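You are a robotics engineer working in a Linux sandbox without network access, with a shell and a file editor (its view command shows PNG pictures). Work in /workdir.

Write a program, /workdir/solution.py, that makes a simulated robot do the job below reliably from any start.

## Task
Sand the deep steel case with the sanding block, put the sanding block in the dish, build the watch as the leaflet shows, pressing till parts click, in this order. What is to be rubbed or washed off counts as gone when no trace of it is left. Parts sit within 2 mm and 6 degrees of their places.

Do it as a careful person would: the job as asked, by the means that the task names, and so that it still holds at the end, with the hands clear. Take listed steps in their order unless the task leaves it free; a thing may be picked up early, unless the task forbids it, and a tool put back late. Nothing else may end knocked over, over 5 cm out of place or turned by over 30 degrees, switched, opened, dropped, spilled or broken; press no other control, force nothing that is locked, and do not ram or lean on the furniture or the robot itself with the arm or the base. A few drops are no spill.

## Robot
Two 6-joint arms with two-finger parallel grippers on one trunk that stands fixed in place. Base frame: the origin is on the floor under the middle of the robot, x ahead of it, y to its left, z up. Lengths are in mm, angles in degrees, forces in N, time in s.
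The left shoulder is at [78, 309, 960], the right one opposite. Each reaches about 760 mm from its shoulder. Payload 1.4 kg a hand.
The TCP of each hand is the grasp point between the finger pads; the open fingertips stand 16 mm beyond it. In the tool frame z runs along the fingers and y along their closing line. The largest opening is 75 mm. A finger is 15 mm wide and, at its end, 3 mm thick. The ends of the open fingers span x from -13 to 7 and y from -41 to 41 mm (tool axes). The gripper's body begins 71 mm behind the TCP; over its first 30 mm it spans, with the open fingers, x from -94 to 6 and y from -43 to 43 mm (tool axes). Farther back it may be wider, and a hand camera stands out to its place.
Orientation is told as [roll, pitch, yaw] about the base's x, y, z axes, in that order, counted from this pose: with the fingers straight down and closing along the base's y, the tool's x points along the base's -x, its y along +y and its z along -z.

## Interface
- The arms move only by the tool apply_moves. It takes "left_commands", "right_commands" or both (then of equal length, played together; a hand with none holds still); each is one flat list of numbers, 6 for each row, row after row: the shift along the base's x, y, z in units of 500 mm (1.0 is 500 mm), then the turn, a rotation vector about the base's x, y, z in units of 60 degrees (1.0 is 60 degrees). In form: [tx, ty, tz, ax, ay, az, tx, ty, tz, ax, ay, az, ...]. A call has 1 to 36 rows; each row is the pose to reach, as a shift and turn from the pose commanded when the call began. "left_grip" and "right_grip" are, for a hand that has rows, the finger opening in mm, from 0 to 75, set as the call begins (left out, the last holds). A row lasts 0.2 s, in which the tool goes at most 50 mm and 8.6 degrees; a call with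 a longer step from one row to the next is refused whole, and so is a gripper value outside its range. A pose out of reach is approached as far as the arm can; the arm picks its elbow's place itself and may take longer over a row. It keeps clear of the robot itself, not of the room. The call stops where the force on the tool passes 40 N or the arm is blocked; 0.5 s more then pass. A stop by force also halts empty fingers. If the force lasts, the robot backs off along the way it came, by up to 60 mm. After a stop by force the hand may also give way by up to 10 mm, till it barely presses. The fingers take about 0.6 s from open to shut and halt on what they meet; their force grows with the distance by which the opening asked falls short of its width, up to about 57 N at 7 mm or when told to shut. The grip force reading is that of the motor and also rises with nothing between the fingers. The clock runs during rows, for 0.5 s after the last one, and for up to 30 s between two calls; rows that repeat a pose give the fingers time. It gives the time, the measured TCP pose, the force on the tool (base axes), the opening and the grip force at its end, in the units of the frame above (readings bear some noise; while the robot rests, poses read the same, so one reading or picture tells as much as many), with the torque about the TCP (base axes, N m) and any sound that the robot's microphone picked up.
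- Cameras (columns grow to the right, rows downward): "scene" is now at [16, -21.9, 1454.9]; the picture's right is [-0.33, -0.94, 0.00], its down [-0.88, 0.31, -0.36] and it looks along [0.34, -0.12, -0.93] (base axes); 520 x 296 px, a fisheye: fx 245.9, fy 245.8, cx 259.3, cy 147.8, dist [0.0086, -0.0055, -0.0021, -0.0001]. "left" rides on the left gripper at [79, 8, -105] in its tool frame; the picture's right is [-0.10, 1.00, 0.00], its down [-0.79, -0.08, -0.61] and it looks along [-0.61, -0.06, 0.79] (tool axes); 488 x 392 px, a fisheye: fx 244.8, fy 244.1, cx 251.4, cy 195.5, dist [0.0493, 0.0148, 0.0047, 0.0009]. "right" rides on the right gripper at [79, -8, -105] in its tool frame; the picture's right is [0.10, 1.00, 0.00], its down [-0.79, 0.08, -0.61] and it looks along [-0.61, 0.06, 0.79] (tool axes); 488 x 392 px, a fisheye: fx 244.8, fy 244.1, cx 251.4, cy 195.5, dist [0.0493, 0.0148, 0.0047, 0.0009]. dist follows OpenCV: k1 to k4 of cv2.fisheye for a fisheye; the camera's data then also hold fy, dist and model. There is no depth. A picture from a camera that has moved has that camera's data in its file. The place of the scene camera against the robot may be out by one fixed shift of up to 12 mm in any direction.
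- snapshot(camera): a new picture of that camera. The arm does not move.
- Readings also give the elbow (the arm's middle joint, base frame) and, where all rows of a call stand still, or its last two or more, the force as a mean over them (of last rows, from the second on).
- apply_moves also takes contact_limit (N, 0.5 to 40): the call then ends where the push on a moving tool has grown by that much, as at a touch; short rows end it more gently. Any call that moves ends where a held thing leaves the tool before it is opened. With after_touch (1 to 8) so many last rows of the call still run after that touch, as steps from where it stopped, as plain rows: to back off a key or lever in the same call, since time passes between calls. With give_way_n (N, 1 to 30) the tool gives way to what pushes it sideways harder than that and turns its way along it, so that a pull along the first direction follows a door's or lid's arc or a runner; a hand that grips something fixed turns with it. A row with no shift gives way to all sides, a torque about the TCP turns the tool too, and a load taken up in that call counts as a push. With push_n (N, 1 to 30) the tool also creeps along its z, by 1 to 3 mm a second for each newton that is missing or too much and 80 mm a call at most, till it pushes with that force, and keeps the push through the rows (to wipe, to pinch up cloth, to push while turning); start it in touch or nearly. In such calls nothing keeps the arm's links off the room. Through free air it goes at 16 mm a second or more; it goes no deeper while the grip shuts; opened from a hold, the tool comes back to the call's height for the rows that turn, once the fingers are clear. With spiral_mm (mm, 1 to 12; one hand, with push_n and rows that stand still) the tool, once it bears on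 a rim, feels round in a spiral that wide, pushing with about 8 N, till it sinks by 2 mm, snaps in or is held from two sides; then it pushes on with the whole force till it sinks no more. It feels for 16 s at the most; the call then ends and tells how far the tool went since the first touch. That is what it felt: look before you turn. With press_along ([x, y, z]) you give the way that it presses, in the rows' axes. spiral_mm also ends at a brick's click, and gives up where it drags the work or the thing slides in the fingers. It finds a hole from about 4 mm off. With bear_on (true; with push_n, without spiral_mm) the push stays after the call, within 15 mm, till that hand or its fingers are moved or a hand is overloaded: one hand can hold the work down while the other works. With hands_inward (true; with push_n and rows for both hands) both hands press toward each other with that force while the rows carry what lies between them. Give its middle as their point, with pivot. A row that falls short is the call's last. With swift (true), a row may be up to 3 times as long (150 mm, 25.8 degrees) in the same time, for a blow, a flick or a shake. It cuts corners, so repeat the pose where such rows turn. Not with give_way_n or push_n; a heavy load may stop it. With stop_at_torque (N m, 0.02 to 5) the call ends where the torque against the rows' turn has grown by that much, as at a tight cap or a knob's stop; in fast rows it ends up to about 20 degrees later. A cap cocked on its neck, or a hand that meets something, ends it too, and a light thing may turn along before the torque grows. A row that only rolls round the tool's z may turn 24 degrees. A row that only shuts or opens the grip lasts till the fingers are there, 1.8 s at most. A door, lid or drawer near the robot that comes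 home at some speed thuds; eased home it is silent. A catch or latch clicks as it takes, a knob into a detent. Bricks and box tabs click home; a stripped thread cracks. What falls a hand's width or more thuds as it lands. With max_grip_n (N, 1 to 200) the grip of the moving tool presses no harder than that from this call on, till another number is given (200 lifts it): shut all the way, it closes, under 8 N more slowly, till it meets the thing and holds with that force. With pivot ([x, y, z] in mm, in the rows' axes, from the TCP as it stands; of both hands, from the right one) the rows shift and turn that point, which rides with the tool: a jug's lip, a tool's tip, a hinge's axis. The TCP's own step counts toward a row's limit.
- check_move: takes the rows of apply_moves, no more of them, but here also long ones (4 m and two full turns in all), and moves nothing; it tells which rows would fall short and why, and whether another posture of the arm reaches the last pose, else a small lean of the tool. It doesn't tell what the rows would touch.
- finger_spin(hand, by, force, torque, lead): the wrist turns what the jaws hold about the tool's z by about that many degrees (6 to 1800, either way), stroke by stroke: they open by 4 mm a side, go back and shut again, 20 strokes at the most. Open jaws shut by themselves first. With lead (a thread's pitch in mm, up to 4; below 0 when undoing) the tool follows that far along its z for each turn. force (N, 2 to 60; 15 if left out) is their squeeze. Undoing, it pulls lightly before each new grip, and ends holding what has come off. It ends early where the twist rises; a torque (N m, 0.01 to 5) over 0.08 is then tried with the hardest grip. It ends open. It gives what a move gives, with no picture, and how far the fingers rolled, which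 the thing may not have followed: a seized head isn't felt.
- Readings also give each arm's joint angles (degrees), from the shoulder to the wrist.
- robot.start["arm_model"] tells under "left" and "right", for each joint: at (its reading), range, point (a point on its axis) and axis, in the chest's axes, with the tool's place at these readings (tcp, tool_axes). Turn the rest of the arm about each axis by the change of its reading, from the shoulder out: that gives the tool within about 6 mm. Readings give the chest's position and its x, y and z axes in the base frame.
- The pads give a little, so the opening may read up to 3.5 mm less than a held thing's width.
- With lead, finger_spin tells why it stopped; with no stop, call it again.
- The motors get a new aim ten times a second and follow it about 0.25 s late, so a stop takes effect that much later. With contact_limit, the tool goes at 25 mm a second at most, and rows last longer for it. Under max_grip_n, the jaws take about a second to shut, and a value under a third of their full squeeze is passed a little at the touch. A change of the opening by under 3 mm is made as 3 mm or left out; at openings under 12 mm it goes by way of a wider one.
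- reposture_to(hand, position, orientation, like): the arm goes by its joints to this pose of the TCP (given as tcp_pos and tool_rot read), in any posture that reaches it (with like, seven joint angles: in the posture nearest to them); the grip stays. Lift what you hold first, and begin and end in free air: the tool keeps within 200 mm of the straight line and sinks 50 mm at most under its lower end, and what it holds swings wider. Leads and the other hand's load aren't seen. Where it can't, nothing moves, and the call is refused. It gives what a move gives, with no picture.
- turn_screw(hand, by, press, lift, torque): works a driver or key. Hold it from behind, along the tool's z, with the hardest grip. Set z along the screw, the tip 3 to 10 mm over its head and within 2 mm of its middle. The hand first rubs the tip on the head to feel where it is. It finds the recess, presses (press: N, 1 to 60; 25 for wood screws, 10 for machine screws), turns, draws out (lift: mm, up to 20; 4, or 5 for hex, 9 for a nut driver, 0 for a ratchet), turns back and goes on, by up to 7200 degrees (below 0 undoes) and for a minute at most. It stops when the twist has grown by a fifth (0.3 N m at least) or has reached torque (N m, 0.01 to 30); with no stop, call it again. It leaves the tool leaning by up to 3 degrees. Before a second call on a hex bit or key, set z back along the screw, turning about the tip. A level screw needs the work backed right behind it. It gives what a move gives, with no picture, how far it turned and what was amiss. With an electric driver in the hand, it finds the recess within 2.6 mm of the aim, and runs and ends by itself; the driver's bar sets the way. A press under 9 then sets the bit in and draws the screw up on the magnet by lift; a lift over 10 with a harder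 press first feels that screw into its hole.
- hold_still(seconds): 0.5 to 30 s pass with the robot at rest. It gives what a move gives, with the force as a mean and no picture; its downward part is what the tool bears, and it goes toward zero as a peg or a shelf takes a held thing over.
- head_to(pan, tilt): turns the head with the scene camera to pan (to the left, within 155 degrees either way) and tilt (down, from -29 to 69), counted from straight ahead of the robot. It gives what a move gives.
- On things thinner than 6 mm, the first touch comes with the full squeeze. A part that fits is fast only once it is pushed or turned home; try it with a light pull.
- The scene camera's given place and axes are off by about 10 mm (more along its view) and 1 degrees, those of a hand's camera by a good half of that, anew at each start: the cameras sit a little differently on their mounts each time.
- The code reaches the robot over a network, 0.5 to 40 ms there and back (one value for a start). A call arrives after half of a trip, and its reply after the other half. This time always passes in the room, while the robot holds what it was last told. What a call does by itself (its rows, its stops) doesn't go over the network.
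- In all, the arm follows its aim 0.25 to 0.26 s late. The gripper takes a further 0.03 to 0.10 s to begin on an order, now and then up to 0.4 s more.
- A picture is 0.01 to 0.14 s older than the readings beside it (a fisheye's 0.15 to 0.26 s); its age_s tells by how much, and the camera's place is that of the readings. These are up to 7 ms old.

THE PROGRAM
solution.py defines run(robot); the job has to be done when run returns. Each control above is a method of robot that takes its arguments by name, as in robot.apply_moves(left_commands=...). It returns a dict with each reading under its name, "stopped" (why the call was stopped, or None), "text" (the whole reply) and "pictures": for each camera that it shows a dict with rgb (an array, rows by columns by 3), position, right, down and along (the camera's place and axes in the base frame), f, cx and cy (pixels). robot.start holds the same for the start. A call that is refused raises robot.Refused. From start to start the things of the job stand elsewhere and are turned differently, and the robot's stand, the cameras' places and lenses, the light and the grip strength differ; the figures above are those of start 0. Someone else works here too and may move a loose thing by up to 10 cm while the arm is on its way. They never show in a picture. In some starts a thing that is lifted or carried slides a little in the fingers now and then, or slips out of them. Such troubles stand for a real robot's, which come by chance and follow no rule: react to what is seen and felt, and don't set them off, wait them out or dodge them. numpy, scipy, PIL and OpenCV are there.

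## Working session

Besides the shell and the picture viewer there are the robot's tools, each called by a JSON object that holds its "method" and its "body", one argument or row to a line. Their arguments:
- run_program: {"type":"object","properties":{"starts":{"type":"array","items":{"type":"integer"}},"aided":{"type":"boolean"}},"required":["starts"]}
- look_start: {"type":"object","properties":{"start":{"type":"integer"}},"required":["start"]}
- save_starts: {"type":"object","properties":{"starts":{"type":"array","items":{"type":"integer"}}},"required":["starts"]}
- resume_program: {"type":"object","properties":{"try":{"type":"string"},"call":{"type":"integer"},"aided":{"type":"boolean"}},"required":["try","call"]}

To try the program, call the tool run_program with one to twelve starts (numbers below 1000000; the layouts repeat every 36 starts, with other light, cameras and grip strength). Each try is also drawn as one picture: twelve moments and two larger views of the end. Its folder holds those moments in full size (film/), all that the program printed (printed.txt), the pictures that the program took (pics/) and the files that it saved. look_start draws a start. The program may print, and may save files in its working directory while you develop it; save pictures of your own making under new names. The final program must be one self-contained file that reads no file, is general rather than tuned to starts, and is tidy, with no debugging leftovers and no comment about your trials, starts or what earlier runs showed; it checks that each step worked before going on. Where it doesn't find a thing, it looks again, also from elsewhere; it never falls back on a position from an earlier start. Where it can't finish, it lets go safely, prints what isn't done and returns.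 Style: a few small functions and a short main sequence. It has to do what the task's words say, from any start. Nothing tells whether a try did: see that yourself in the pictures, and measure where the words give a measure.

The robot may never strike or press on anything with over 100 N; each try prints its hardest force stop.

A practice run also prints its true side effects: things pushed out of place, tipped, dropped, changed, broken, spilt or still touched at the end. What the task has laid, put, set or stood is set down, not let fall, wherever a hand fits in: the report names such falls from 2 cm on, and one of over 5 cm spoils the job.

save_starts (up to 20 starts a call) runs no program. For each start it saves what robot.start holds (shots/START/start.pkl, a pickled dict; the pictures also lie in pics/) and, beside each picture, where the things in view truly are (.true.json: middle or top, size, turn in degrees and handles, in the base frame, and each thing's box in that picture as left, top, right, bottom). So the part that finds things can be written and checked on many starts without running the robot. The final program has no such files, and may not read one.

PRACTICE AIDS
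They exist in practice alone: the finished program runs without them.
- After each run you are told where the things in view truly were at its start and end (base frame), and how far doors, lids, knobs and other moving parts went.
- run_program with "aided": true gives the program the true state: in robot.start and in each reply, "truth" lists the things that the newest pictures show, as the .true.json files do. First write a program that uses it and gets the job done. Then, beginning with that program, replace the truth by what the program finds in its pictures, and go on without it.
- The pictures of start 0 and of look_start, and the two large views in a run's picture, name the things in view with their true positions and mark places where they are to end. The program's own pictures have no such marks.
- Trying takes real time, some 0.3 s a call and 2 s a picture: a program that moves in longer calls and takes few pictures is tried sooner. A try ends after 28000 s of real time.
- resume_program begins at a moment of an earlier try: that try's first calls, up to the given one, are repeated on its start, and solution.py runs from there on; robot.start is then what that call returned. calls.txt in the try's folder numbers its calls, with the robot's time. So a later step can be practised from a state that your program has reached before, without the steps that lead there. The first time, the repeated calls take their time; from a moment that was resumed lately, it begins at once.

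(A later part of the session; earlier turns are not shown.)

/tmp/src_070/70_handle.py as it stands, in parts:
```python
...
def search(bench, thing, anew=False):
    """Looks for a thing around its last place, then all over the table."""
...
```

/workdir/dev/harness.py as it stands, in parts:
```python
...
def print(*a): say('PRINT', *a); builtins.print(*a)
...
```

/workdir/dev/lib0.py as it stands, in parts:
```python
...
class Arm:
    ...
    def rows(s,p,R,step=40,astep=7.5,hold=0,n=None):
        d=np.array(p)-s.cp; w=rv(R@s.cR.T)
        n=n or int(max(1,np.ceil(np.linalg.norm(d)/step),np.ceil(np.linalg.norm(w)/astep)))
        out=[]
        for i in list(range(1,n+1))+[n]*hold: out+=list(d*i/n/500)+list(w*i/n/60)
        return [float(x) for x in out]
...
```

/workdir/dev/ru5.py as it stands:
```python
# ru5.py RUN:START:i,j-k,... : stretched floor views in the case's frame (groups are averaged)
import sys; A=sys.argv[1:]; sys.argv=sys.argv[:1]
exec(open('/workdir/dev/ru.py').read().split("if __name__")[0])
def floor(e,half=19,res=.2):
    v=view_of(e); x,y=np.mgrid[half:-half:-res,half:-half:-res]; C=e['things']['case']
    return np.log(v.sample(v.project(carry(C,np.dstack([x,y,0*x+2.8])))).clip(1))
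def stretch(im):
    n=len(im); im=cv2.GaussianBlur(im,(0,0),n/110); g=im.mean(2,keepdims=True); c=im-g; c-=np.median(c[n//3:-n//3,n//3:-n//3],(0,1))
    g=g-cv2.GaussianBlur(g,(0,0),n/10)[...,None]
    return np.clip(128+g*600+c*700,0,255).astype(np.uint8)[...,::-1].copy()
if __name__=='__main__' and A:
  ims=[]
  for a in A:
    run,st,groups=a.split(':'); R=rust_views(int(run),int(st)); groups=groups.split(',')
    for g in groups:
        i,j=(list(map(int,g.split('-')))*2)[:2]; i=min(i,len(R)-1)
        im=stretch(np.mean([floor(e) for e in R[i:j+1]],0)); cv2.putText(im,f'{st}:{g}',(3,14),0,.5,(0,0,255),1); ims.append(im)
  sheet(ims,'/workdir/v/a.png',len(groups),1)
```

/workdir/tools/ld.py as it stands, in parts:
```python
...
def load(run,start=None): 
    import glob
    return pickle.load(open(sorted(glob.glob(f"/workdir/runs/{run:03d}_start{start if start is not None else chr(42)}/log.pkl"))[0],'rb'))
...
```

{"method": "run_program", "body": {
  "starts": [336,337,338,339,340,341,342,343,344,345,346,347]
}}

```text
start 336: the program ran to its end; ended at 2255 s after 1661 calls; force stops 0; side effects: none; picture: runs/070_start336/film.png
truly, at the start (base frame, mm): sanding block middle [324.0, -40.0, 751.0], turned 22.0 degrees; deep steel case middle [472.0, 0.0, 768.0], turned -90.0 degrees; dish top [480.0, -225.0, 744.0], turned -90.0 degrees; movement ring middle [487.0, 216.0, 759.0], turned -98.0 degrees; dial movement middle [477.0, 146.0, 760.0], turned -168.0 degrees; domed watch glass middle [432.0, 224.0, 759.0], turned -98.0 degrees; fluted bezel middle [422.0, 154.0, 760.0], turned -98.0 degrees; buckle strap middle [305.0, -131.0, 759.0], turned -32.0 degrees; tail strap middle [362.0, -152.0, 759.0], turned -79.0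 degrees; watch parts board middle [455.0, 185.0, 749.0], turned -98.0 degrees; strap rest middle [341.0, -157.0, 748.0], turned -79.0 degrees; dish middle [480.0, -225.0, 747.0], turned -90.0 degrees; red tin middle [390.0, -445.0, 752.0], turned -80.0 degrees
truly, at the end (base frame, mm): sanding block middle [480.0, -224.0, 755.0], turned 29.0 degrees; deep steel case middle [472.0, 0.0, 768.0], turned -90.0 degrees; dish top [480.0, -225.0, 744.0], turned -90.0 degrees; dial movement middle [470.0, 0.0, 768.0], turned -89.0 degrees; domed watch glass middle [470.0, 0.0, 774.0], turned -39.0 degrees; fluted bezel middle [470.0, 0.0, 775.0], turned -69.0 degrees; buckle strap middle [471.0, 67.0, 764.0], turned -91.0 degrees; tail strap middle [471.0, -81.0, 764.0], turned -89.0 degrees; red tin middle [390.0, -445.0, 752.0], turned -80.0 degrees; parcel box left front ear middle [368.0, -542.0, 741.0], turned to -0.0 degrees (shut 90.0, open 0.0); parcel box left side middle [461.0, -542.0, 741.0], turned to 0.0 degrees (shut 90.0, open 0.0); strap carton middle [510.0, -450.0, 749.0], turned -6.0 degrees; parcel box inner wall middle [321.0, -670.0, 741.0], turned to 0.0 degrees (shut 90.0, open 0.0); parcel box wall top middle [346.0, -670.0, 741.0], turned to -0.0 degrees (shut 90.0, open 0.0); strap rest middle [340.0, -159.0, 748.0], turned -78.0 degrees; parcel box front wall middle [371.0, -670.0, 741.0], turned to -0.0 degrees (shut 90.0, open 0.0)
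truly, parts that move: parcel box left front ear turns from 90 (shut) to 0 (open) degrees: -0 at the start, -0 to -0 on the way, -0 at the end; parcel box left side turns from 90 (shut) to 0 (open) degrees: 0 at the start, 0 to 0 on the way, 0 at the end; parcel box inner wall turns from 90 (shut) to 0 (open) degrees: 0 at the start, 0 to 0 on the way, 0 at the end; parcel box wall top turns from 90 (shut) to 0 (open) degrees: -0 at the start, -0 to -0 on the way, -0 at the end; parcel box front wall turns from 90 (shut) to 0 (open) degrees: -0 at the start, -0 to -0 on the way, -0 at the end; parcel box left back ear turns from 90 (shut) to 0 (open) degrees: 0 at the start, 0 to 0 on the way, 0 at the end; parcel box left lid wing turns from 90 (shut) to 0 (open) degrees: 0 at the start, 0 to 0 on the way, 0 at the end

start 337: the program ran to its end; ended at 2200 s after 1592 calls; force stops 0; side effects: none; picture: runs/070_start337/film.png
truly, at the start (base frame, mm): sanding block middle [343.0, -87.0, 751.0], turned 130.0 degrees; deep steel case middle [472.0, -50.0, 768.0], turned -90.0 degrees; dish top [475.0, -262.0, 744.0], turned 38.0 degrees; movement ring middle [437.0, 221.0, 759.0], turned -75.0 degrees; dial movement middle [456.0, 154.0, 760.0], turned -145.0 degrees; domed watch glass middle [383.0, 206.0, 759.0], turned -75.0 degrees; fluted bezel middle [402.0, 139.0, 760.0], turned -75.0 degrees; buckle strap middle [419.0, -332.0, 742.0], turned -97.0 degrees; tail strap middle [373.0, -263.0, 759.0], turned -90.0 degrees; strap rest middle [352.0, -265.0, 748.0], turned -89.0 degrees; dish middle [475.0, -262.0, 747.0], turned 38.0 degrees; red tin middle [390.0, -495.0, 752.0], turned -80.0 degrees; watch leaflet middle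 [694.0, -146.0, 873.0], turned -86.0 degrees; watch parts board middle [420.0, 180.0, 749.0], turned -75.0 degrees; strap carton middle [510.0, -500.0, 749.0], turned -6.0 degrees; parcel box left front ear middle [368.0, -592.0, 741.0], turned to -0.0 degrees (shut 90.0, open 0.0)
truly, at the end (base frame, mm): sanding block middle [475.0, -264.0, 755.0], turned -111.0 degrees; deep steel case middle [472.0, -51.0, 768.0], turned -91.0 degrees; dish top [475.0, -262.0, 744.0], turned 38.0 degrees; dial movement middle [470.0, -51.0, 768.0], turned -91.0 degrees; domed watch glass middle [470.0, -51.0, 774.0], turned -46.0 degrees; fluted bezel middle [470.0, -51.0, 775.0], turned -75.0 degrees; buckle strap middle [471.0, 16.0, 764.0], turned -91.0 degrees; tail strap middle [469.0, -132.0, 764.0], turned -90.0 degrees; red tin middle [390.0, -495.0, 752.0], turned -80.0 degrees; strap rest middle [352.0, -265.0, 748.0], turned -89.0 degrees; parcel box left front ear middle [368.0, -592.0, 741.0], turned to -0.0 degrees (shut 90.0, open 0.0); strap carton middle [510.0, -500.0, 749.0], turned -6.0 degrees; dish middle [475.0, -262.0, 747.0], turned 38.0 degrees; parcel box left side middle [461.0, -592.0, 741.0], turned to 0.0 degrees (shut 90.0, open 0.0); watch parts board middle [419.0, 180.0, 749.0], turned -75.0 degrees; parcel box inner wall middle [321.0, -720.0, 741.0], turned to 0.0 degrees (shut 90.0, open 0.0)
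truly, parts that move: parcel box left front ear turns from 90 (shut) to 0 (open) degrees: -0 at the start, -0 to -0 on the way, -0 at the end; parcel box left side turns from 90 (shut) to 0 (open) degrees: 0 at the start, 0 to 0 on the way, 0 at the end; parcel box inner wall turns from 90 (shut) to 0 (open) degrees: 0 at the start, 0 to 0 on the way, 0 at the end; parcel box left back ear turns from 90 (shut) to 0 (open) degrees: 0 at the start, 0 to 0 on the way, 0 at the end; parcel box front wall turns from 90 (shut) to 0 (open) degrees: -0 at the start, -0 to -0 on the way, -0 at the end; parcel box left lid wing turns from 90 (shut) to 0 (open) degrees: 0 at the start, 0 to 0 on the way, 0 at the end

start 338: the program ran to its end; ended at 2765 s after 1904 calls; force stops 0; side effects: none; picture: runs/070_start338/film.png
truly, at the start (base frame, mm): sanding block middle [344.0, -4.0, 751.0], turned -68.0 degrees; deep steel case middle [472.0, 0.0, 768.0], turned -90.0 degrees; dish top [480.0, -225.0, 744.0], turned -90.0 degrees; movement ring middle [378.0, 211.0, 759.0], turned -90.0 degrees; dial movement middle [378.0, 141.0, 760.0], turned -160.0 degrees; domed watch glass middle [322.0, 211.0, 759.0], turned -90.0 degrees; fluted bezel middle [322.0, 141.0, 760.0], turned -90.0 degrees; buckle strap middle [435.0, -121.0, 748.0], turned -50.0 degrees; tail strap middle [366.0, -199.0, 759.0], turned -83.0 degrees; strap rest middle [344.0, -203.0, 748.0], turned -83.0 degrees; watch parts board middle [350.0, 176.0, 749.0], turned -90.0 degrees; dish middle [480.0, -225.0, 747.0], turned -90.0 degrees; red tin middle [390.0, -445.0, 752.0], turned -80.0 degrees; watch leaflet middle [688.0, -94.0, 873.0], turned -83.0 degrees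; strap carton middle [510.0, -450.0, 749.0], turned -6.0 degrees
truly, at the end (base frame, mm): sanding block middle [480.0, -228.0, 755.0], turned -90.0 degrees; deep steel case middle [472.0, 1.0, 768.0], turned -89.0 degrees; dish top [480.0, -225.0, 744.0], turned -90.0 degrees; dial movement middle [469.0, 1.0, 768.0], turned -89.0 degrees; domed watch glass middle [470.0, 1.0, 774.0], turned 0.0 degrees; fluted bezel middle [470.0, 1.0, 775.0], turned 124.0 degrees; buckle strap middle [468.0, 67.0, 764.0], turned -88.0 degrees; tail strap middle [472.0, -80.0, 764.0], turned -89.0 degrees; red tin middle [390.0, -445.0, 752.0], turned -80.0 degrees; parcel box left front ear middle [369.0, -542.0, 741.0], turned to -0.0 degrees (shut 90.0, open 0.0); strap rest middle [344.0, -203.0, 748.0], turned -83.0 degrees; parcel box left side middle [462.0, -542.0, 741.0], turned to 0.0 degrees (shut 90.0, open 0.0); strap carton middle [510.0, -450.0, 749.0], turned -6.0 degrees; parcel box inner wall middle [322.0, -670.0, 741.0], turned to 0.0 degrees (shut 90.0, open 0.0); watch parts board middle [350.0, 176.0, 749.0], turned -90.0 degrees; parcel box wall top middle [346.0, -670.0, 741.0], turned to -0.0 degrees (shut 90.0, open 0.0)
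truly, parts that move: parcel box left front ear turns from 90 (shut) to 0 (open) degrees: -0 at the start, -0 to -0 on the way, -0 at the end; parcel box left side turns from 90 (shut) to 0 (open) degrees: 0 at the start, 0 to 0 on the way, 0 at the end; parcel box inner wall turns from 90 (shut) to 0 (open) degrees: 0 at the start, 0 to 0 on the way, 0 at the end; parcel box wall top turns from 90 (shut) to 0 (open) degrees: -0 at the start, -0 to -0 on the way, -0 at the end; parcel box left back ear turns from 90 (shut) to 0 (open) degrees: 0 at the start, 0 to 0 on the way, 0 at the end
the fingers missed the buckle strap
the fingers missed the buckle strap
the fingers missed the buckle strap

start 339: the program ran to its end; ended at 2212 s after 1649 calls; force stops 0; side effects: none; picture: runs/070_start339/film.png
truly, at the start (base frame, mm): sanding block middle [324.0, -31.0, 751.0], turned 71.0 degrees; deep steel case middle [472.0, 50.0, 768.0], turned -90.0 degrees; dish top [480.0, -175.0, 744.0], turned -90.0 degrees; movement ring middle [484.0, 259.0, 759.0], turned -93.0 degrees; dial movement middle [481.0, 189.0, 760.0], turned -163.0 degrees; domed watch glass middle [428.0, 262.0, 759.0], turned -93.0 degrees; fluted bezel middle [425.0, 192.0, 760.0], turned -93.0 degrees; buckle strap middle [372.0, 36.0, 742.0], turned 164.0 degrees; tail strap middle [373.0, -201.0, 759.0], turned -79.0 degrees; strap rest middle [351.0, -206.0, 748.0], turned -79.0 degrees; dish middle [480.0, -175.0, 747.0], turned -90.0 degrees; red tin middle [390.0, -395.0, 752.0], turned -80.0 degrees; strap carton middle [510.0, -400.0, 749.0], turned -6.0 degrees; watch leaflet middle [642.0, 79.0, 873.0], turned -87.0 degrees; watch parts board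 middle [455.0, 226.0, 749.0], turned -93.0 degrees; parcel box left front ear middle [369.0, -492.0, 741.0], turned to -0.0 degrees (shut 90.0, open 0.0)
truly, at the end (base frame, mm): sanding block middle [481.0, -178.0, 755.0], turned 90.0 degrees; deep steel case middle [473.0, 50.0, 768.0], turned -90.0 degrees; dish top [480.0, -175.0, 744.0], turned -90.0 degrees; dial movement middle [470.0, 50.0, 768.0], turned -92.0 degrees; domed watch glass middle [470.0, 50.0, 774.0], turned 146.0 degrees; fluted bezel middle [470.0, 50.0, 775.0], turned -94.0 degrees; buckle strap middle [471.0, 117.0, 764.0], turned -90.0 degrees; tail strap middle [471.0, -31.0, 764.0], turned -89.0 degrees; red tin middle [390.0, -395.0, 752.0], turned -80.0 degrees; parcel box left front ear middle [369.0, -492.0, 741.0], turned to -0.0 degrees (shut 90.0, open 0.0); parcel box inner wall middle [322.0, -620.0, 741.0], turned to 0.0 degrees (shut 90.0, open 0.0); parcel box left side middle [461.0, -492.0, 741.0], turned to 0.0 degrees (shut 90.0, open 0.0); parcel box wall top middle [346.0, -620.0, 741.0], turned to -0.0 degrees (shut 90.0, open 0.0); strap rest middle [352.0, -206.0, 748.0], turned -79.0 degrees; parcel box front wall middle [371.0, -620.0, 741.0], turned to -0.0 degrees (shut 90.0, open 0.0); strap carton middle [510.0, -400.0, 749.0], turned -6.0 degrees
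truly, parts that move: parcel box left front ear turns from 90 (shut) to 0 (open) degrees: -0 at the start, -0 to -0 on the way, -0 at the end; parcel box left side turns from 90 (shut) to 0 (open) degrees: 0 at the start, 0 to 0 on the way, 0 at the end; parcel box inner wall turns from 90 (shut) to 0 (open) degrees: 0 at the start, 0 to 0 on the way, 0 at the end; parcel box wall top turns from 90 (shut) to 0 (open) degrees: -0 at the start, -0 to -0 on the way, -0 at the end; parcel box front wall turns from 90 (shut) to 0 (open) degrees: -0 at the start, -0 to -0 on the way, -0 at the end; parcel box left back ear turns from 90 (shut) to 0 (open) degrees: 0 at the start, 0 to 0 on the way, 0 at the end; parcel box left lid wing turns from 90 (shut) to 0 (open) degrees: 0 at the start, 0 to 0 on the way, 0 at the end

start 340: the program ran to its end; ended at 2418 s after 1716 calls; force stops 0; side effects: none; picture: runs/070_start340/film.png
truly, at the start (base frame, mm): sanding block middle [320.0, 189.0, 751.0], turned 125.0 degrees; deep steel case middle [472.0, -50.0, 768.0], turned -90.0 degrees; dish top [480.0, -275.0, 744.0], turned -90.0 degrees; movement ring middle [487.0, 199.0, 759.0], turned -61.0 degrees; dial movement middle [521.0, 138.0, 760.0], turned -131.0 degrees; domed watch glass middle [438.0, 172.0, 759.0], turned -61.0 degrees; fluted bezel middle [472.0, 111.0, 760.0], turned -61.0 degrees; buckle strap middle [304.0, -333.0, 742.0], turned -177.0 degrees; tail strap middle [392.0, -186.0, 759.0], turned -89.0 degrees; strap rest middle [370.0, -187.0, 748.0], turned -89.0 degrees; dish middle [480.0, -275.0, 747.0], turned -90.0 degrees; red tin middle [390.0, -495.0, 752.0], turned -80.0 degrees; watch parts board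 middle [480.0, 155.0, 749.0], turned -61.0 degrees; watch leaflet middle [706.0, -77.0, 873.0], turned -82.0 degrees
truly, at the end (base frame, mm): sanding block middle [481.0, -272.0, 755.0], turned -90.0 degrees; deep steel case middle [473.0, -50.0, 768.0], turned -88.0 degrees; dish top [480.0, -275.0, 744.0], turned -90.0 degrees; dial movement middle [470.0, -49.0, 768.0], turned -89.0 degrees; domed watch glass middle [470.0, -50.0, 774.0], turned -30.0 degrees; fluted bezel middle [470.0, -50.0, 775.0], turned 177.0 degrees; buckle strap middle [468.0, 17.0, 764.0], turned -88.0 degrees; tail strap middle [473.0, -131.0, 764.0], turned -88.0 degrees; red tin middle [390.0, -495.0, 752.0], turned -80.0 degrees; parcel box left front ear middle [369.0, -592.0, 741.0], turned to -0.0 degrees (shut 90.0, open 0.0); strap rest middle [370.0, -187.0, 748.0], turned -89.0 degrees; dish middle [480.0, -275.0, 747.0], turned -90.0 degrees; strap carton middle [510.0, -500.0, 749.0], turned -6.0 degrees; parcel box left side middle [462.0, -592.0, 741.0], turned to 0.0 degrees (shut 90.0, open 0.0); parcel box inner wall middle [322.0, -720.0, 741.0], turned to 0.0 degrees (shut 90.0, open 0.0); parcel box wall top middle [346.0, -720.0, 741.0], turned to -0.0 degrees (shut 90.0, open 0.0)
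truly, parts that move: parcel box left front ear turns from 90 (shut) to 0 (open) degrees: -0 at the start, -0 to -0 on the way, -0 at the end; parcel box left side turns from 90 (shut) to 0 (open) degrees: 0 at the start, 0 to 0 on the way, 0 at the end; parcel box inner wall turns from 90 (shut) to 0 (open) degrees: 0 at the start, 0 to 0 on the way, 0 at the end; parcel box left back ear turns from 90 (shut) to 0 (open) degrees: 0 at the start, 0 to 0 on the way, 0 at the end; parcel box front wall turns from 90 (shut) to 0 (open) degrees: -0 at the start, -0 to -0 on the way, -0 at the end; parcel box wall top turns from 90 (shut) to 0 (open) degrees: -0 at the start, -0 to -0 on the way, -0 at the end

start 341: the program ran to its end; ended at 2677 s after 1924 calls; force stops 0; side effects: none; picture: runs/070_start341/film.png
truly, at the start (base frame, mm): sanding block middle [510.0, 44.0, 751.0], turned 124.0 degrees; deep steel case middle [572.0, 0.0, 768.0], turned -90.0 degrees; dish top [580.0, -225.0, 744.0], turned -90.0 degrees; movement ring middle [523.0, 236.0, 759.0], turned -57.0 degrees; dial movement middle [561.0, 177.0, 760.0], turned -127.0 degrees; domed watch glass middle [476.0, 205.0, 759.0], turned -57.0 degrees; fluted bezel middle [514.0, 147.0, 760.0], turned -57.0 degrees; buckle strap middle [466.0, -45.0, 742.0], turned -137.0 degrees; tail strap middle [467.0, -240.0, 759.0], turned -64.0 degrees; watch parts board middle [518.0, 191.0, 749.0], turned -57.0 degrees; strap rest middle [448.0, -251.0, 748.0], turned -64.0 degrees; dish middle [580.0, -225.0, 747.0], turned -90.0 degrees
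truly, at the end (base frame, mm): sanding block middle [576.0, -223.0, 755.0], turned -66.0 degrees; deep steel case middle [573.0, 0.0, 768.0], turned -91.0 degrees; dish top [580.0, -225.0, 744.0], turned -90.0 degrees; dial movement middle [570.0, 1.0, 768.0], turned -89.0 degrees; domed watch glass middle [571.0, 0.0, 774.0], turned 28.0 degrees; fluted bezel middle [571.0, 0.0, 775.0], turned -116.0 degrees; buckle strap middle [571.0, 67.0, 764.0], turned -90.0 degrees; tail strap middle [570.0, -81.0, 764.0], turned -90.0 degrees; red tin middle [490.0, -445.0, 752.0], turned -80.0 degrees; strap rest middle [448.0, -251.0, 748.0], turned -64.0 degrees; parcel box inner wall middle [421.0, -670.0, 741.0], turned to 0.0 degrees (shut 90.0, open 0.0); parcel box wall top middle [446.0, -670.0, 741.0], turned to -0.0 degrees (shut 90.0, open 0.0); parcel box left side middle [561.0, -542.0, 741.0], turned to 0.0 degrees (shut 90.0, open 0.0); parcel box front wall middle [471.0, -670.0, 741.0], turned to -0.0 degrees (shut 90.0, open 0.0); watch parts board middle [518.0, 191.0, 749.0], turned -57.0 degrees; strap carton middle [610.0, -450.0, 749.0], turned -6.0 degrees
truly, parts that move: parcel box left front ear turns from 90 (shut) to 0 (open) degrees: -0 at the start, -0 to -0 on the way, -0 at the end; parcel box inner wall turns from 90 (shut) to 0 (open) degrees: 0 at the start, 0 to 0 on the way, 0 at the end; parcel box left side turns from 90 (shut) to 0 (open) degrees: 0 at the start, 0 to 0 on the way, 0 at the end; parcel box wall top turns from 90 (shut) to 0 (open) degrees: -0 at the start, -0 to -0 on the way, -0 at the end; parcel box front wall turns from 90 (shut) to 0 (open) degrees: -0 at the start, -0 to -0 on the way, -0 at the end; parcel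 box left back ear turns from 90 (shut) to 0 (open) degrees: 0 at the start, 0 to 0 on the way, 0 at the end; parcel box left lid wing turns from 90 (shut) to 0 (open) degrees: 0 at the start, 0 to 0 on the way, 0 at the end

start 342: the program ran to its end; ended at 2646 s after 1840 calls; force stops 0; side effects: none; picture: runs/070_start342/film.png
truly, at the start (base frame, mm): sanding block middle [348.0, -130.0, 751.0], turned -142.0 degrees; deep steel case middle [472.0, -50.0, 768.0], turned -90.0 degrees; dish top [480.0, -275.0, 744.0], turned -90.0 degrees; movement ring middle [397.0, 113.0, 759.0], turned -114.0 degrees; dial movement middle [370.0, 49.0, 760.0], turned 176.0 degrees; domed watch glass middle [346.0, 136.0, 759.0], turned -114.0 degrees; fluted bezel middle [318.0, 72.0, 760.0], turned -114.0 degrees; buckle strap middle [303.0, -244.0, 742.0], turned 73.0 degrees; tail strap middle [371.0, -293.0, 759.0], turned -107.0 degrees; watch parts board middle [358.0, 93.0, 749.0], turned -114.0 degrees; strap rest middle [349.0, -288.0, 748.0], turned -107.0 degrees; dish middle [480.0, -275.0, 747.0], turned -90.0 degrees; watch leaflet middle [671.0, -88.0, 873.0], turned -89.0 degrees; red tin middle [390.0, -495.0, 752.0], turned -80.0 degrees
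truly, at the end (base frame, mm): sanding block middle [480.0, -273.0, 755.0], turned 150.0 degrees; deep steel case middle [472.0, -49.0, 768.0], turned -90.0 degrees; dish top [480.0, -275.0, 744.0], turned -90.0 degrees; dial movement middle [470.0, -50.0, 768.0], turned -90.0 degrees; domed watch glass middle [470.0, -49.0, 774.0], turned -113.0 degrees; fluted bezel middle [470.0, -49.0, 775.0], turned -113.0 degrees; buckle strap middle [470.0, 17.0, 764.0], turned -90.0 degrees; tail strap middle [470.0, -130.0, 764.0], turned -90.0 degrees; red tin middle [390.0, -495.0, 752.0], turned -80.0 degrees; strap rest middle [368.0, -299.0, 748.0], turned -115.0 degrees; parcel box left front ear middle [369.0, -592.0, 741.0], turned to -0.0 degrees (shut 90.0, open 0.0); strap carton middle [510.0, -500.0, 749.0], turned -6.0 degrees; parcel box left side middle [462.0, -592.0, 741.0], turned to 0.0 degrees (shut 90.0, open 0.0); dish middle [480.0, -275.0, 747.0], turned -90.0 degrees; parcel box inner wall middle [322.0, -720.0, 741.0], turned to 0.0 degrees (shut 90.0, open 0.0); parcel box wall top middle [346.0, -720.0, 741.0], turned to -0.0 degrees (shut 90.0, open 0.0)
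truly, parts that move: parcel box left front ear turns from 90 (shut) to 0 (open) degrees: -0 at the start, -0 to -0 on the way, -0 at the end; parcel box left side turns from 90 (shut) to 0 (open) degrees: 0 at the start, 0 to 0 on the way, 0 at the end; parcel box inner wall turns from 90 (shut) to 0 (open) degrees: 0 at the start, 0 to 0 on the way, 0 at the end; parcel box left back ear turns from 90 (shut) to 0 (open) degrees: 0 at the start, 0 to 0 on the way, 0 at the end; parcel box front wall turns from 90 (shut) to 0 (open) degrees: -0 at the start, -0 to -0 on the way, -0 at the end; parcel box left lid wing turns from 90 (shut) to 0 (open) degrees: 0 at the start, 0 to 0 on the way, 0 at the end; parcel box wall top turns from 90 (shut) to 0 (open) degrees: -0 at the start, -0 to -0 on the way, -0 at the end
the fingers missed the buckle strap
the fingers missed the buckle strap

start 343: the program ran to its end; ended at 2558 s after 1837 calls; force stops 0; side effects: none; picture: runs/070_start343/film.png
truly, at the start (base frame, mm): sanding block middle [384.0, -10.0, 751.0], turned 52.0 degrees; deep steel case middle [572.0, -50.0, 768.0], turned -90.0 degrees; dish top [580.0, -275.0, 744.0], turned -90.0 degrees; movement ring middle [523.0, 194.0, 759.0], turned -104.0 degrees; dial movement middle [506.0, 126.0, 760.0], turned -174.0 degrees; domed watch glass middle [468.0, 208.0, 759.0], turned -104.0 degrees; fluted bezel middle [451.0, 140.0, 760.0], turned -104.0 degrees; buckle strap middle [481.0, -12.0, 742.0], turned 128.0 degrees; tail strap middle [455.0, -183.0, 759.0], turned -81.0 degrees; strap rest middle [434.0, -188.0, 748.0], turned -81.0 degrees; dish middle [580.0, -275.0, 747.0], turned -90.0 degrees; watch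 parts board middle [487.0, 167.0, 749.0], turned -104.0 degrees
truly, at the end (base frame, mm): sanding block middle [579.0, -273.0, 755.0], turned -53.0 degrees; deep steel case middle [572.0, -49.0, 768.0], turned -90.0 degrees; dish top [580.0, -275.0, 744.0], turned -90.0 degrees; dial movement middle [570.0, -49.0, 768.0], turned -89.0 degrees; domed watch glass middle [570.0, -49.0, 774.0], turned -163.0 degrees; fluted bezel middle [570.0, -49.0, 775.0], turned -103.0 degrees; buckle strap middle [571.0, 17.0, 764.0], turned -91.0 degrees; tail strap middle [570.0, -130.0, 764.0], turned -90.0 degrees; red tin middle [490.0, -495.0, 752.0], turned -80.0 degrees; parcel box left front ear middle [469.0, -592.0, 741.0], turned to -0.0 degrees (shut 90.0, open 0.0); strap rest middle [434.0, -188.0, 748.0], turned -81.0 degrees; watch parts board middle [487.0, 167.0, 749.0], turned -104.0 degrees; parcel box inner wall middle [422.0, -720.0, 741.0], turned to 0.0 degrees (shut 90.0, open 0.0); parcel box left side middle [562.0, -592.0, 741.0], turned to 0.0 degrees (shut 90.0, open 0.0); dish middle [580.0, -275.0, 747.0], turned -90.0 degrees; strap carton middle [610.0, -500.0, 749.0], turned -6.0 degrees
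truly, parts that move: parcel box left front ear turns from 90 (shut) to 0 (open) degrees: -0 at the start, -0 to -0 on the way, -0 at the end; parcel box inner wall turns from 90 (shut) to 0 (open) degrees: 0 at the start, 0 to 0 on the way, 0 at the end; parcel box left side turns from 90 (shut) to 0 (open) degrees: 0 at the start, 0 to 0 on the way, 0 at the end; parcel box wall top turns from 90 (shut) to 0 (open) degrees: -0 at the start, -0 to -0 on the way, -0 at the end; parcel box left back ear turns from 90 (shut) to 0 (open) degrees: 0 at the start, 0 to 0 on the way, 0 at the end
the dial slipped out

start 344: the program ran to its end; ended at 2110 s after 1592 calls; force stops 0; side effects: none; picture: runs/070_start344/film.png
truly, at the start (base frame, mm): sanding block middle [354.0, -3.0, 751.0], turned 40.0 degrees; deep steel case middle [472.0, 50.0, 768.0], turned -90.0 degrees; dish top [462.0, -198.0, 744.0], turned -84.0 degrees; movement ring middle [413.0, 270.0, 759.0], turned -127.0 degrees; dial movement middle [371.0, 214.0, 760.0], turned 163.0 degrees; domed watch glass middle [368.0, 303.0, 759.0], turned -127.0 degrees; fluted bezel middle [326.0, 248.0, 760.0], turned -127.0 degrees; buckle strap middle [481.0, -122.0, 752.0], turned -131.0 degrees; tail strap middle [369.0, -174.0, 759.0], turned -83.0 degrees; watch parts board middle [370.0, 259.0, 749.0], turned -127.0 degrees; strap rest middle [348.0, -178.0, 748.0], turned -83.0 degrees; dish middle [462.0, -198.0, 747.0], turned -84.0 degrees; red tin middle [390.0, -395.0, 752.0], turned -80.0 degrees; watch leaflet middle [688.0, -5.0, 873.0], turned -89.0 degrees
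truly, at the end (base frame, mm): sanding block middle [463.0, -199.0, 755.0], turned -53.0 degrees; deep steel case middle [472.0, 51.0, 768.0], turned -88.0 degrees; dish top [462.0, -198.0, 744.0], turned -84.0 degrees; dial movement middle [470.0, 52.0, 768.0], turned -88.0 degrees; domed watch glass middle [470.0, 51.0, 774.0], turned 115.0 degrees; fluted bezel middle [470.0, 51.0, 775.0], turned 84.0 degrees; buckle strap middle [467.0, 117.0, 764.0], turned -87.0 degrees; tail strap middle [473.0, -30.0, 764.0], turned -88.0 degrees; red tin middle [390.0, -395.0, 752.0], turned -80.0 degrees; parcel box left front ear middle [368.0, -492.0, 741.0], turned to -0.0 degrees (shut 90.0, open 0.0); watch parts board middle [369.0, 259.0, 749.0], turned -127.0 degrees; parcel box inner wall middle [321.0, -620.0, 741.0], turned to 0.0 degrees (shut 90.0, open 0.0); parcel box left side middle [461.0, -492.0, 741.0], turned to 0.0 degrees (shut 90.0, open 0.0); parcel box wall top middle [346.0, -620.0, 741.0], turned to -0.0 degrees (shut 90.0, open 0.0); parcel box front wall middle [371.0, -620.0, 741.0], turned to -0.0 degrees (shut 90.0, open 0.0); strap carton middle [510.0, -400.0, 749.0], turned -6.0 degrees
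truly, parts that move: parcel box left front ear turns from 90 (shut) to 0 (open) degrees: -0 at the start, -0 to -0 on the way, -0 at the end; parcel box left side turns from 90 (shut) to 0 (open) degrees: 0 at the start, 0 to 0 on the way, 0 at the end; parcel box inner wall turns from 90 (shut) to 0 (open) degrees: 0 at the start, 0 to 0 on the way, 0 at the end; parcel box wall top turns from 90 (shut) to 0 (open) degrees: -0 at the start, -0 to -0 on the way, -0 at the end; parcel box front wall turns from 90 (shut) to 0 (open) degrees: -0 at the start, -0 to -0 on the way, -0 at the end; parcel box left back ear turns from 90 (shut) to 0 (open) degrees: 0 at the start, 0 to 0 on the way, 0 at the end

start 345: the program ran to its end; ended at 2394 s after 1729 calls; force stops 0; side effects: none; picture: runs/070_start345/film.png
truly, at the start (base frame, mm): sanding block middle [490.0, -168.0, 751.0], turned -176.0 degrees; deep steel case middle [472.0, 0.0, 768.0], turned -90.0 degrees; dish top [343.0, 50.0, 744.0], turned 165.0 degrees; movement ring middle [375.0, 247.0, 759.0], turned -67.0 degrees; dial movement middle [403.0, 183.0, 760.0], turned -137.0 degrees; domed watch glass middle [324.0, 225.0, 759.0], turned -67.0 degrees; fluted bezel middle [352.0, 161.0, 760.0], turned -67.0 degrees; buckle strap middle [404.0, -157.0, 742.0], turned -108.0 degrees; tail strap middle [471.0, -279.0, 759.0], turned -103.0 degrees; watch parts board middle [364.0, 204.0, 749.0], turned -67.0 degrees; dish middle [343.0, 50.0, 747.0], turned 165.0 degrees; strap rest middle [449.0, -276.0, 748.0], turned -103.0 degrees; red tin middle [390.0, -445.0, 752.0], turned -80.0 degrees; watch leaflet middle [692.0, -38.0, 873.0], turned -78.0 degrees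; strap carton middle [510.0, -450.0, 749.0], turned -6.0 degrees
truly, at the end (base frame, mm): sanding block middle [344.0, 51.0, 755.0], turned 107.0 degrees; deep steel case middle [472.0, 1.0, 768.0], turned -90.0 degrees; dish top [343.0, 50.0, 744.0], turned 165.0 degrees; dial movement middle [469.0, 1.0, 768.0], turned -90.0 degrees; domed watch glass middle [470.0, 1.0, 774.0], turned -96.0 degrees; fluted bezel middle [470.0, 1.0, 775.0], turned -66.0 degrees; buckle strap middle [469.0, 67.0, 764.0], turned -89.0 degrees; tail strap middle [471.0, -80.0, 764.0], turned -89.0 degrees; red tin middle [390.0, -445.0, 752.0], turned -80.0 degrees; parcel box left front ear middle [369.0, -542.0, 741.0], turned to -0.0 degrees (shut 90.0, open 0.0); strap rest middle [449.0, -276.0, 748.0], turned -103.0 degrees; parcel box left side middle [462.0, -542.0, 741.0], turned to 0.0 degrees (shut 90.0, open 0.0); watch parts board middle [364.0, 204.0, 749.0], turned -67.0 degrees; strap carton middle [510.0, -450.0, 749.0], turned -6.0 degrees; parcel box inner wall middle [322.0, -670.0, 741.0], turned to 0.0 degrees (shut 90.0, open 0.0); parcel box wall top middle [346.0, -670.0, 741.0], turned to -0.0 degrees (shut 90.0, open 0.0)
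truly, parts that move: parcel box left front ear turns from 90 (shut) to 0 (open) degrees: -0 at the start, -0 to -0 on the way, -0 at the end; parcel box left side turns from 90 (shut) to 0 (open) degrees: 0 at the start, 0 to 0 on the way, 0 at the end; parcel box inner wall turns from 90 (shut) to 0 (open) degrees: 0 at the start, 0 to 0 on the way, 0 at the end; parcel box left back ear turns from 90 (shut) to 0 (open) degrees: 0 at the start, 0 to 0 on the way, 0 at the end; parcel box left lid wing turns from 90 (shut) to 0 (open) degrees: 0 at the start, 0 to 0 on the way, 0 at the end; parcel box wall top turns from 90 (shut) to 0 (open) degrees: -0 at the start, -0 to -0 on the way, -0 at the end

start 346: the program ran to its end; ended at 2609 s after 1849 calls; force stops 0; side effects: none; picture: runs/070_start346/film.png
truly, at the start (base frame, mm): sanding block middle [491.0, 33.0, 751.0], turned 103.0 degrees; deep steel case middle [572.0, 50.0, 768.0], turned -90.0 degrees; dish top [580.0, -175.0, 744.0], turned -90.0 degrees; movement ring middle [498.0, 237.0, 759.0], turned -93.0 degrees; dial movement middle [494.0, 167.0, 760.0], turned -163.0 degrees; domed watch glass middle [442.0, 240.0, 759.0], turned -93.0 degrees; fluted bezel middle [438.0, 170.0, 760.0], turned -93.0 degrees; buckle strap middle [404.0, -131.0, 755.0], turned 11.0 degrees; tail strap middle [475.0, -106.0, 759.0], turned -63.0 degrees; strap rest middle [456.0, -117.0, 748.0], turned -63.0 degrees; watch parts board middle [468.0, 204.0, 749.0], turned -93.0 degrees; dish middle [580.0, -175.0, 747.0], turned -90.0 degrees; red tin middle [490.0, -395.0, 752.0], turned -80.0 degrees
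truly, at the end (base frame, mm): sanding block middle [579.0, -175.0, 755.0], turned -30.0 degrees; deep steel case middle [573.0, 50.0, 768.0], turned -90.0 degrees; dish top [580.0, -175.0, 744.0], turned -90.0 degrees; dial movement middle [571.0, 50.0, 768.0], turned -91.0 degrees; domed watch glass middle [571.0, 50.0, 774.0], turned -98.0 degrees; fluted bezel middle [571.0, 50.0, 775.0], turned -93.0 degrees; buckle strap middle [571.0, 117.0, 764.0], turned -91.0 degrees; tail strap middle [571.0, -31.0, 764.0], turned -90.0 degrees; red tin middle [490.0, -395.0, 752.0], turned -80.0 degrees; parcel box left front ear middle [469.0, -492.0, 741.0], turned to -0.0 degrees (shut 90.0, open 0.0); parcel box inner wall middle [422.0, -620.0, 741.0], turned to 0.0 degrees (shut 90.0, open 0.0); parcel box wall top middle [446.0, -620.0, 741.0], turned to -0.0 degrees (shut 90.0, open 0.0); parcel box front wall middle [471.0, -620.0, 741.0], turned to -0.0 degrees (shut 90.0, open 0.0); watch parts board middle [468.0, 204.0, 749.0], turned -93.0 degrees; parcel box left side middle [561.0, -492.0, 741.0], turned to 0.0 degrees (shut 90.0, open 0.0); strap rest middle [456.0, -117.0, 748.0], turned -63.0 degrees
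truly, parts that move: parcel box left front ear turns from 90 (shut) to 0 (open) degrees: -0 at the start, -0 to -0 on the way, -0 at the end; parcel box inner wall turns from 90 (shut) to 0 (open) degrees: 0 at the start, 0 to 0 on the way, 0 at the end; parcel box wall top turns from 90 (shut) to 0 (open) degrees: -0 at the start, -0 to -0 on the way, -0 at the end; parcel box front wall turns from 90 (shut) to 0 (open) degrees: -0 at the start, -0 to -0 on the way, -0 at the end; parcel box left side turns from 90 (shut) to 0 (open) degrees: 0 at the start, 0 to 0 on the way, 0 at the end; parcel box left back ear turns from 90 (shut) to 0 (open) degrees: 0 at the start, 0 to 0 on the way, 0 at the end
the left arm can't reach

start 347: the program ran to its end; ended at 2504 s after 1832 calls; force stops 0; side effects: none; picture: runs/070_start347/film.png
truly, at the start (base frame, mm): sanding block middle [313.0, 18.0, 751.0], turned -117.0 degrees; deep steel case middle [472.0, 0.0, 768.0], turned -90.0 degrees; dish top [513.0, -209.0, 744.0], turned -109.0 degrees; movement ring middle [504.0, 255.0, 759.0], turned -103.0 degrees; dial movement middle [489.0, 186.0, 760.0], turned -173.0 degrees; domed watch glass middle [450.0, 267.0, 759.0], turned -103.0 degrees; fluted bezel middle [435.0, 199.0, 760.0], turned -103.0 degrees; buckle strap middle [496.0, -203.0, 752.0], turned 37.0 degrees; tail strap middle [386.0, -137.0, 759.0], turned -93.0 degrees; strap rest middle [364.0, -137.0, 748.0], turned -93.0 degrees; dish middle [513.0, -209.0, 747.0], turned -109.0 degrees; watch parts board middle [469.0, 227.0, 749.0], turned -103.0 degrees; red tin middle [390.0, -445.0, 752.0], turned -80.0 degrees
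truly, at the end (base frame, mm): sanding block middle [514.0, -207.0, 755.0], turned -78.0 degrees; deep steel case middle [472.0, -1.0, 768.0], turned -90.0 degrees; dish top [513.0, -209.0, 744.0], turned -109.0 degrees; dial movement middle [470.0, -1.0, 768.0], turned -90.0 degrees; domed watch glass middle [470.0, -1.0, 774.0], turned -41.0 degrees; fluted bezel middle [470.0, -1.0, 775.0], turned 108.0 degrees; buckle strap middle [470.0, 66.0, 764.0], turned -90.0 degrees; tail strap middle [471.0, -82.0, 764.0], turned -89.0 degrees; red tin middle [390.0, -445.0, 752.0], turned -80.0 degrees; parcel box left front ear middle [368.0, -542.0, 741.0], turned to -0.0 degrees (shut 90.0, open 0.0); parcel box left side middle [461.0, -542.0, 741.0], turned to 0.0 degrees (shut 90.0, open 0.0); strap carton middle [510.0, -450.0, 749.0], turned -6.0 degrees; parcel box inner wall middle [321.0, -670.0, 741.0], turned to 0.0 degrees (shut 90.0, open 0.0); parcel box wall top middle [346.0, -670.0, 741.0], turned to -0.0 degrees (shut 90.0, open 0.0); parcel box front wall middle [371.0, -670.0, 741.0], turned to -0.0 degrees (shut 90.0, open 0.0); watch parts board middle [469.0, 227.0, 749.0], turned -102.0 degrees
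truly, parts that move: parcel box left front ear turns from 90 (shut) to 0 (open) degrees: -0 at the start, -0 to -0 on the way, -0 at the end; parcel box left side turns from 90 (shut) to 0 (open) degrees: 0 at the start, 0 to 0 on the way, 0 at the end; parcel box inner wall turns from 90 (shut) to 0 (open) degrees: 0 at the start, 0 to 0 on the way, 0 at the end; parcel box wall top turns from 90 (shut) to 0 (open) degrees: -0 at the start, -0 to -0 on the way, -0 at the end; parcel box front wall turns from 90 (shut) to 0 (open) degrees: -0 at the start, -0 to -0 on the way, -0 at the end; parcel box left back ear turns from 90 (shut) to 0 (open) degrees: 0 at the start, 0 to 0 on the way, 0 at the end; parcel box left lid wing turns from 90 (shut) to 0 (open) degrees: 0 at the start, 0 to 0 on the way, 0 at the end
```

```bash
cd /workdir; cat dev/cp.py; cat dev/ru10.py; ls runs/070_start336 runs/070_start336/pics | head -30; head -5 runs/070_start336/calls.txt
```

```text
# cp.py RUN START list T0 T1 | cp.py RUN START full|tip|x,y,z scale size cols call call ... : pictures of a clean run
import sys,glob,json,re,cv2,numpy as np
run,st=int(sys.argv[1]),int(sys.argv[2]); D=f'/workdir/runs/{run:03d}_start{st}'
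T={int(l.split()[0]):float(l.split()[1]) for l in open(D+'/calls.txt') if l[0].isdigit()}
F={int(re.search(r'/(\d+)_',p[len(D):])[1]):p for p in glob.glob(D+'/pics/*.json') if 'true' not in p and 'scene' not in p}
C=[int(l.split()[0]) for l in open(D+'/calls.txt') if 'snapshot' in l]; F=dict(zip(C,[F[k] for k in sorted(F) if k]))
def proj(j,p):
    l=np.array([j['right'],j['down'],j['along']])@(np.array(p)-j['position']); r=np.hypot(*l[:2]); a=np.arctan2(r,l[2])
    return l[:2]/r*a*np.polyval([*j['dist'][::-1],1],a*a)*[j['f'],j['fy']]+[j['cx'],j['cy']]
def tip(j): return np.array(j['position'])+144*np.array(j['along'])-11*np.array(j['down'])
if sys.argv[3]=='list':
    for n in sorted(F):
        if float(sys.argv[4])<=T.get(n,0)<=float(sys.argv[5]): j=json.load(open(F[n])); print(n,F[n].split('_')[-1][0],int(T.get(n,0)),*np.round(tip(j)).astype(int),end=' | ')
    sys.exit()
mode,scale,size,cols=sys.argv[3],float(sys.argv[4]),int(sys.argv[5]),int(sys.argv[6]); ims=[]
for n in map(int,sys.argv[7:]):
    j=json.load(open(F[n])); im=cv2.resize(cv2.imread(F[n][:-4]+'png'),None,fx=scale,fy=scale,interpolation=cv2.INTER_CUBIC)
    if mode!='full':
        c=proj(j,tip(j) if mode=='tip' else list(map(float,mode.split(',')))); im=cv2.getRectSubPix(im,(int(2*size*scale),int(1.6*size*scale)),tuple(map(float,np.clip(c,0,[487,391])*scale)))
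    im=(255*(im[::-1,::-1]/255.)**.8).astype(np.uint8).copy(); cv2.putText(im,f'{n} {int(T.get(n,0))}s',(3,14),0,.5,(0,0,255),1); ims.append(im)
while len(ims)%cols: ims.append(0*ims[0])
cv2.imwrite('/workdir/v/a.png',np.vstack([np.hstack(ims[k:k+cols]) for k in range(0,len(ims),cols)]))
# ru10.py RUN START... : the case's floor before sanding and at each rust look (plain, then contrast raised)
import sys; B=sys.argv[1:]; sys.argv=sys.argv[:1]
exec(open('/workdir/dev/ru5.py').read().split("if __name__=='__main__' and A")[0].replace('A=sys.argv[1:]','A=[]'))
ims=[]
for s in B[1:]:
    L=load(int(B[0]),int(s)); R=rust_views(int(B[0]),int(s))
    first=min([e for e in L[:12] if e['things'].get('case') is not None and 'sand' not in e['tag']], key=lambda e:norm((e['pose']-e['things']['case'])[:3,3]))
    for k,e in enumerate([first]+R[-2:]):
        f=floor(e,23,.22); im=np.clip(np.exp(f),0,255).astype(np.uint8)[...,::-1].copy(); cv2.putText(im,f'{s}:{k}',(3,14),0,.5,(0,0,255),1); ims.append(im)
    ims.append(stretch(f))
sheet(ims,'/workdir/v/a.png',8,1)
runs/070_start336:
calls.txt
film
film.png
pics
printed.txt
solution.py

runs/070_start336/pics:
000_left.json
000_left.png
000_right.json
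000_right.png
000_scene.json
000_scene.png
010_left.json
010_left.png
016_left.json
016_left.png
022_left.json
022_left.png
028_left.json
028_left.png
041_right.json
041_right.png
047_right.json
047_right.png
053_right.json
053_right.png
059_right.json
1 8.2 s apply_moves
2 9.8 s apply_moves
3 10.5 s reposture_to
4 11.3 s reposture_to
5 17.6 s apply_moves
```

```bash
cd /workdir && cat > dev/ru11.py <<'E'
# ru11.py RUN START... : clean runs; the case before sanding and at the look after each round
import sys,glob,json,re,cv2,numpy as np
run=int(sys.argv[1]); rows=[]
def proj(j,p):
    l=np.array([j['right'],j['down'],j['along']])@(np.array(p)-j['position']); r=np.hypot(*l[:2]); a=np.arctan2(r,l[2])
    return l[:2]/r*a*np.polyval([*j['dist'][::-1],1],a*a)*[j['f'],j['fy']]+[j['cx'],j['cy']]
def tip(j): return np.array(j['position'])+144*np.array(j['along'])-11*np.array(j['down'])
for st in map(int,sys.argv[2:]):
    D=f'/workdir/runs/{run:03d}_start{st}'; calls=[l.split() for l in open(D+'/calls.txt') if l[0].isdigit()]
    F={int(re.search(r'/(\d+)_',p[len(D):])[1]):p for p in glob.glob(D+'/pics/*.json') if 'true' not in p and 'scene' not in p}
    C=[int(c[0]) for c in calls if c[3]=='snapshot']; F=dict(zip(C,[F[k] for k in sorted(F) if k]))
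    rubs=[k for k in range(1,len(C)) if C[k]-C[k-1]>44]
    J={n:json.load(open(F[n])) for n in C}; case=np.mean([tip(J[C[k-1]]) for k in rubs],0); case[2]=765
    after=[C[k] for k in rubs if J[C[k]]['position'][2]>895 and np.linalg.norm(tip(J[C[k]])[:2]-case[:2])>25 and np.hypot(*(J[C[k]]['position']-case)[:2])<130 and abs(J[C[k]]['position'][2]-920)<22]
    ends=[C[k] for k in rubs[7::8]]; last=C[rubs[-1]]
    pick=[min(C[:rubs[0]-3],key=lambda n:np.linalg.norm(J[n]['position']-case)+300*(J[n]['position'][2]<930)),ends[0],last]
    print(st,'rubs',len(rubs),'looks',ends,last)
    for n in pick:
        im=cv2.imread(F[n][:-4]+'png'); c=proj(J[n],case); s=4.2
        im=cv2.getRectSubPix(cv2.resize(im,None,fx=s,fy=s,interpolation=cv2.INTER_CUBIC),(330,330),tuple(map(float,c*s)))
        im=(255*(im[::-1,::-1]/255.)**.75).astype(np.uint8).copy(); cv2.putText(im,f'{st} {n}',(3,14),0,.5,(0,0,255),1); rows.append(im)
while len(rows)%6: rows.append(0*rows[0])
cv2.imwrite('/workdir/v/a.png',np.vstack([np.hstack(rows[k:k+6]) for k in range(0,len(rows),6)]))
E
python3 dev/ru11.py 70 336 337 338 339 340 341
```

```text
336 rubs 16 looks [557, 1044] 1044
337 rubs 16 looks [560, 1046] 1046
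338 rubs 16 looks [565, 1152] 1152
339 rubs 16 looks [560, 1059] 1059
340 rubs 16 looks [617, 1107] 1107
341 rubs 16 looks [624, 1120] 1120
```

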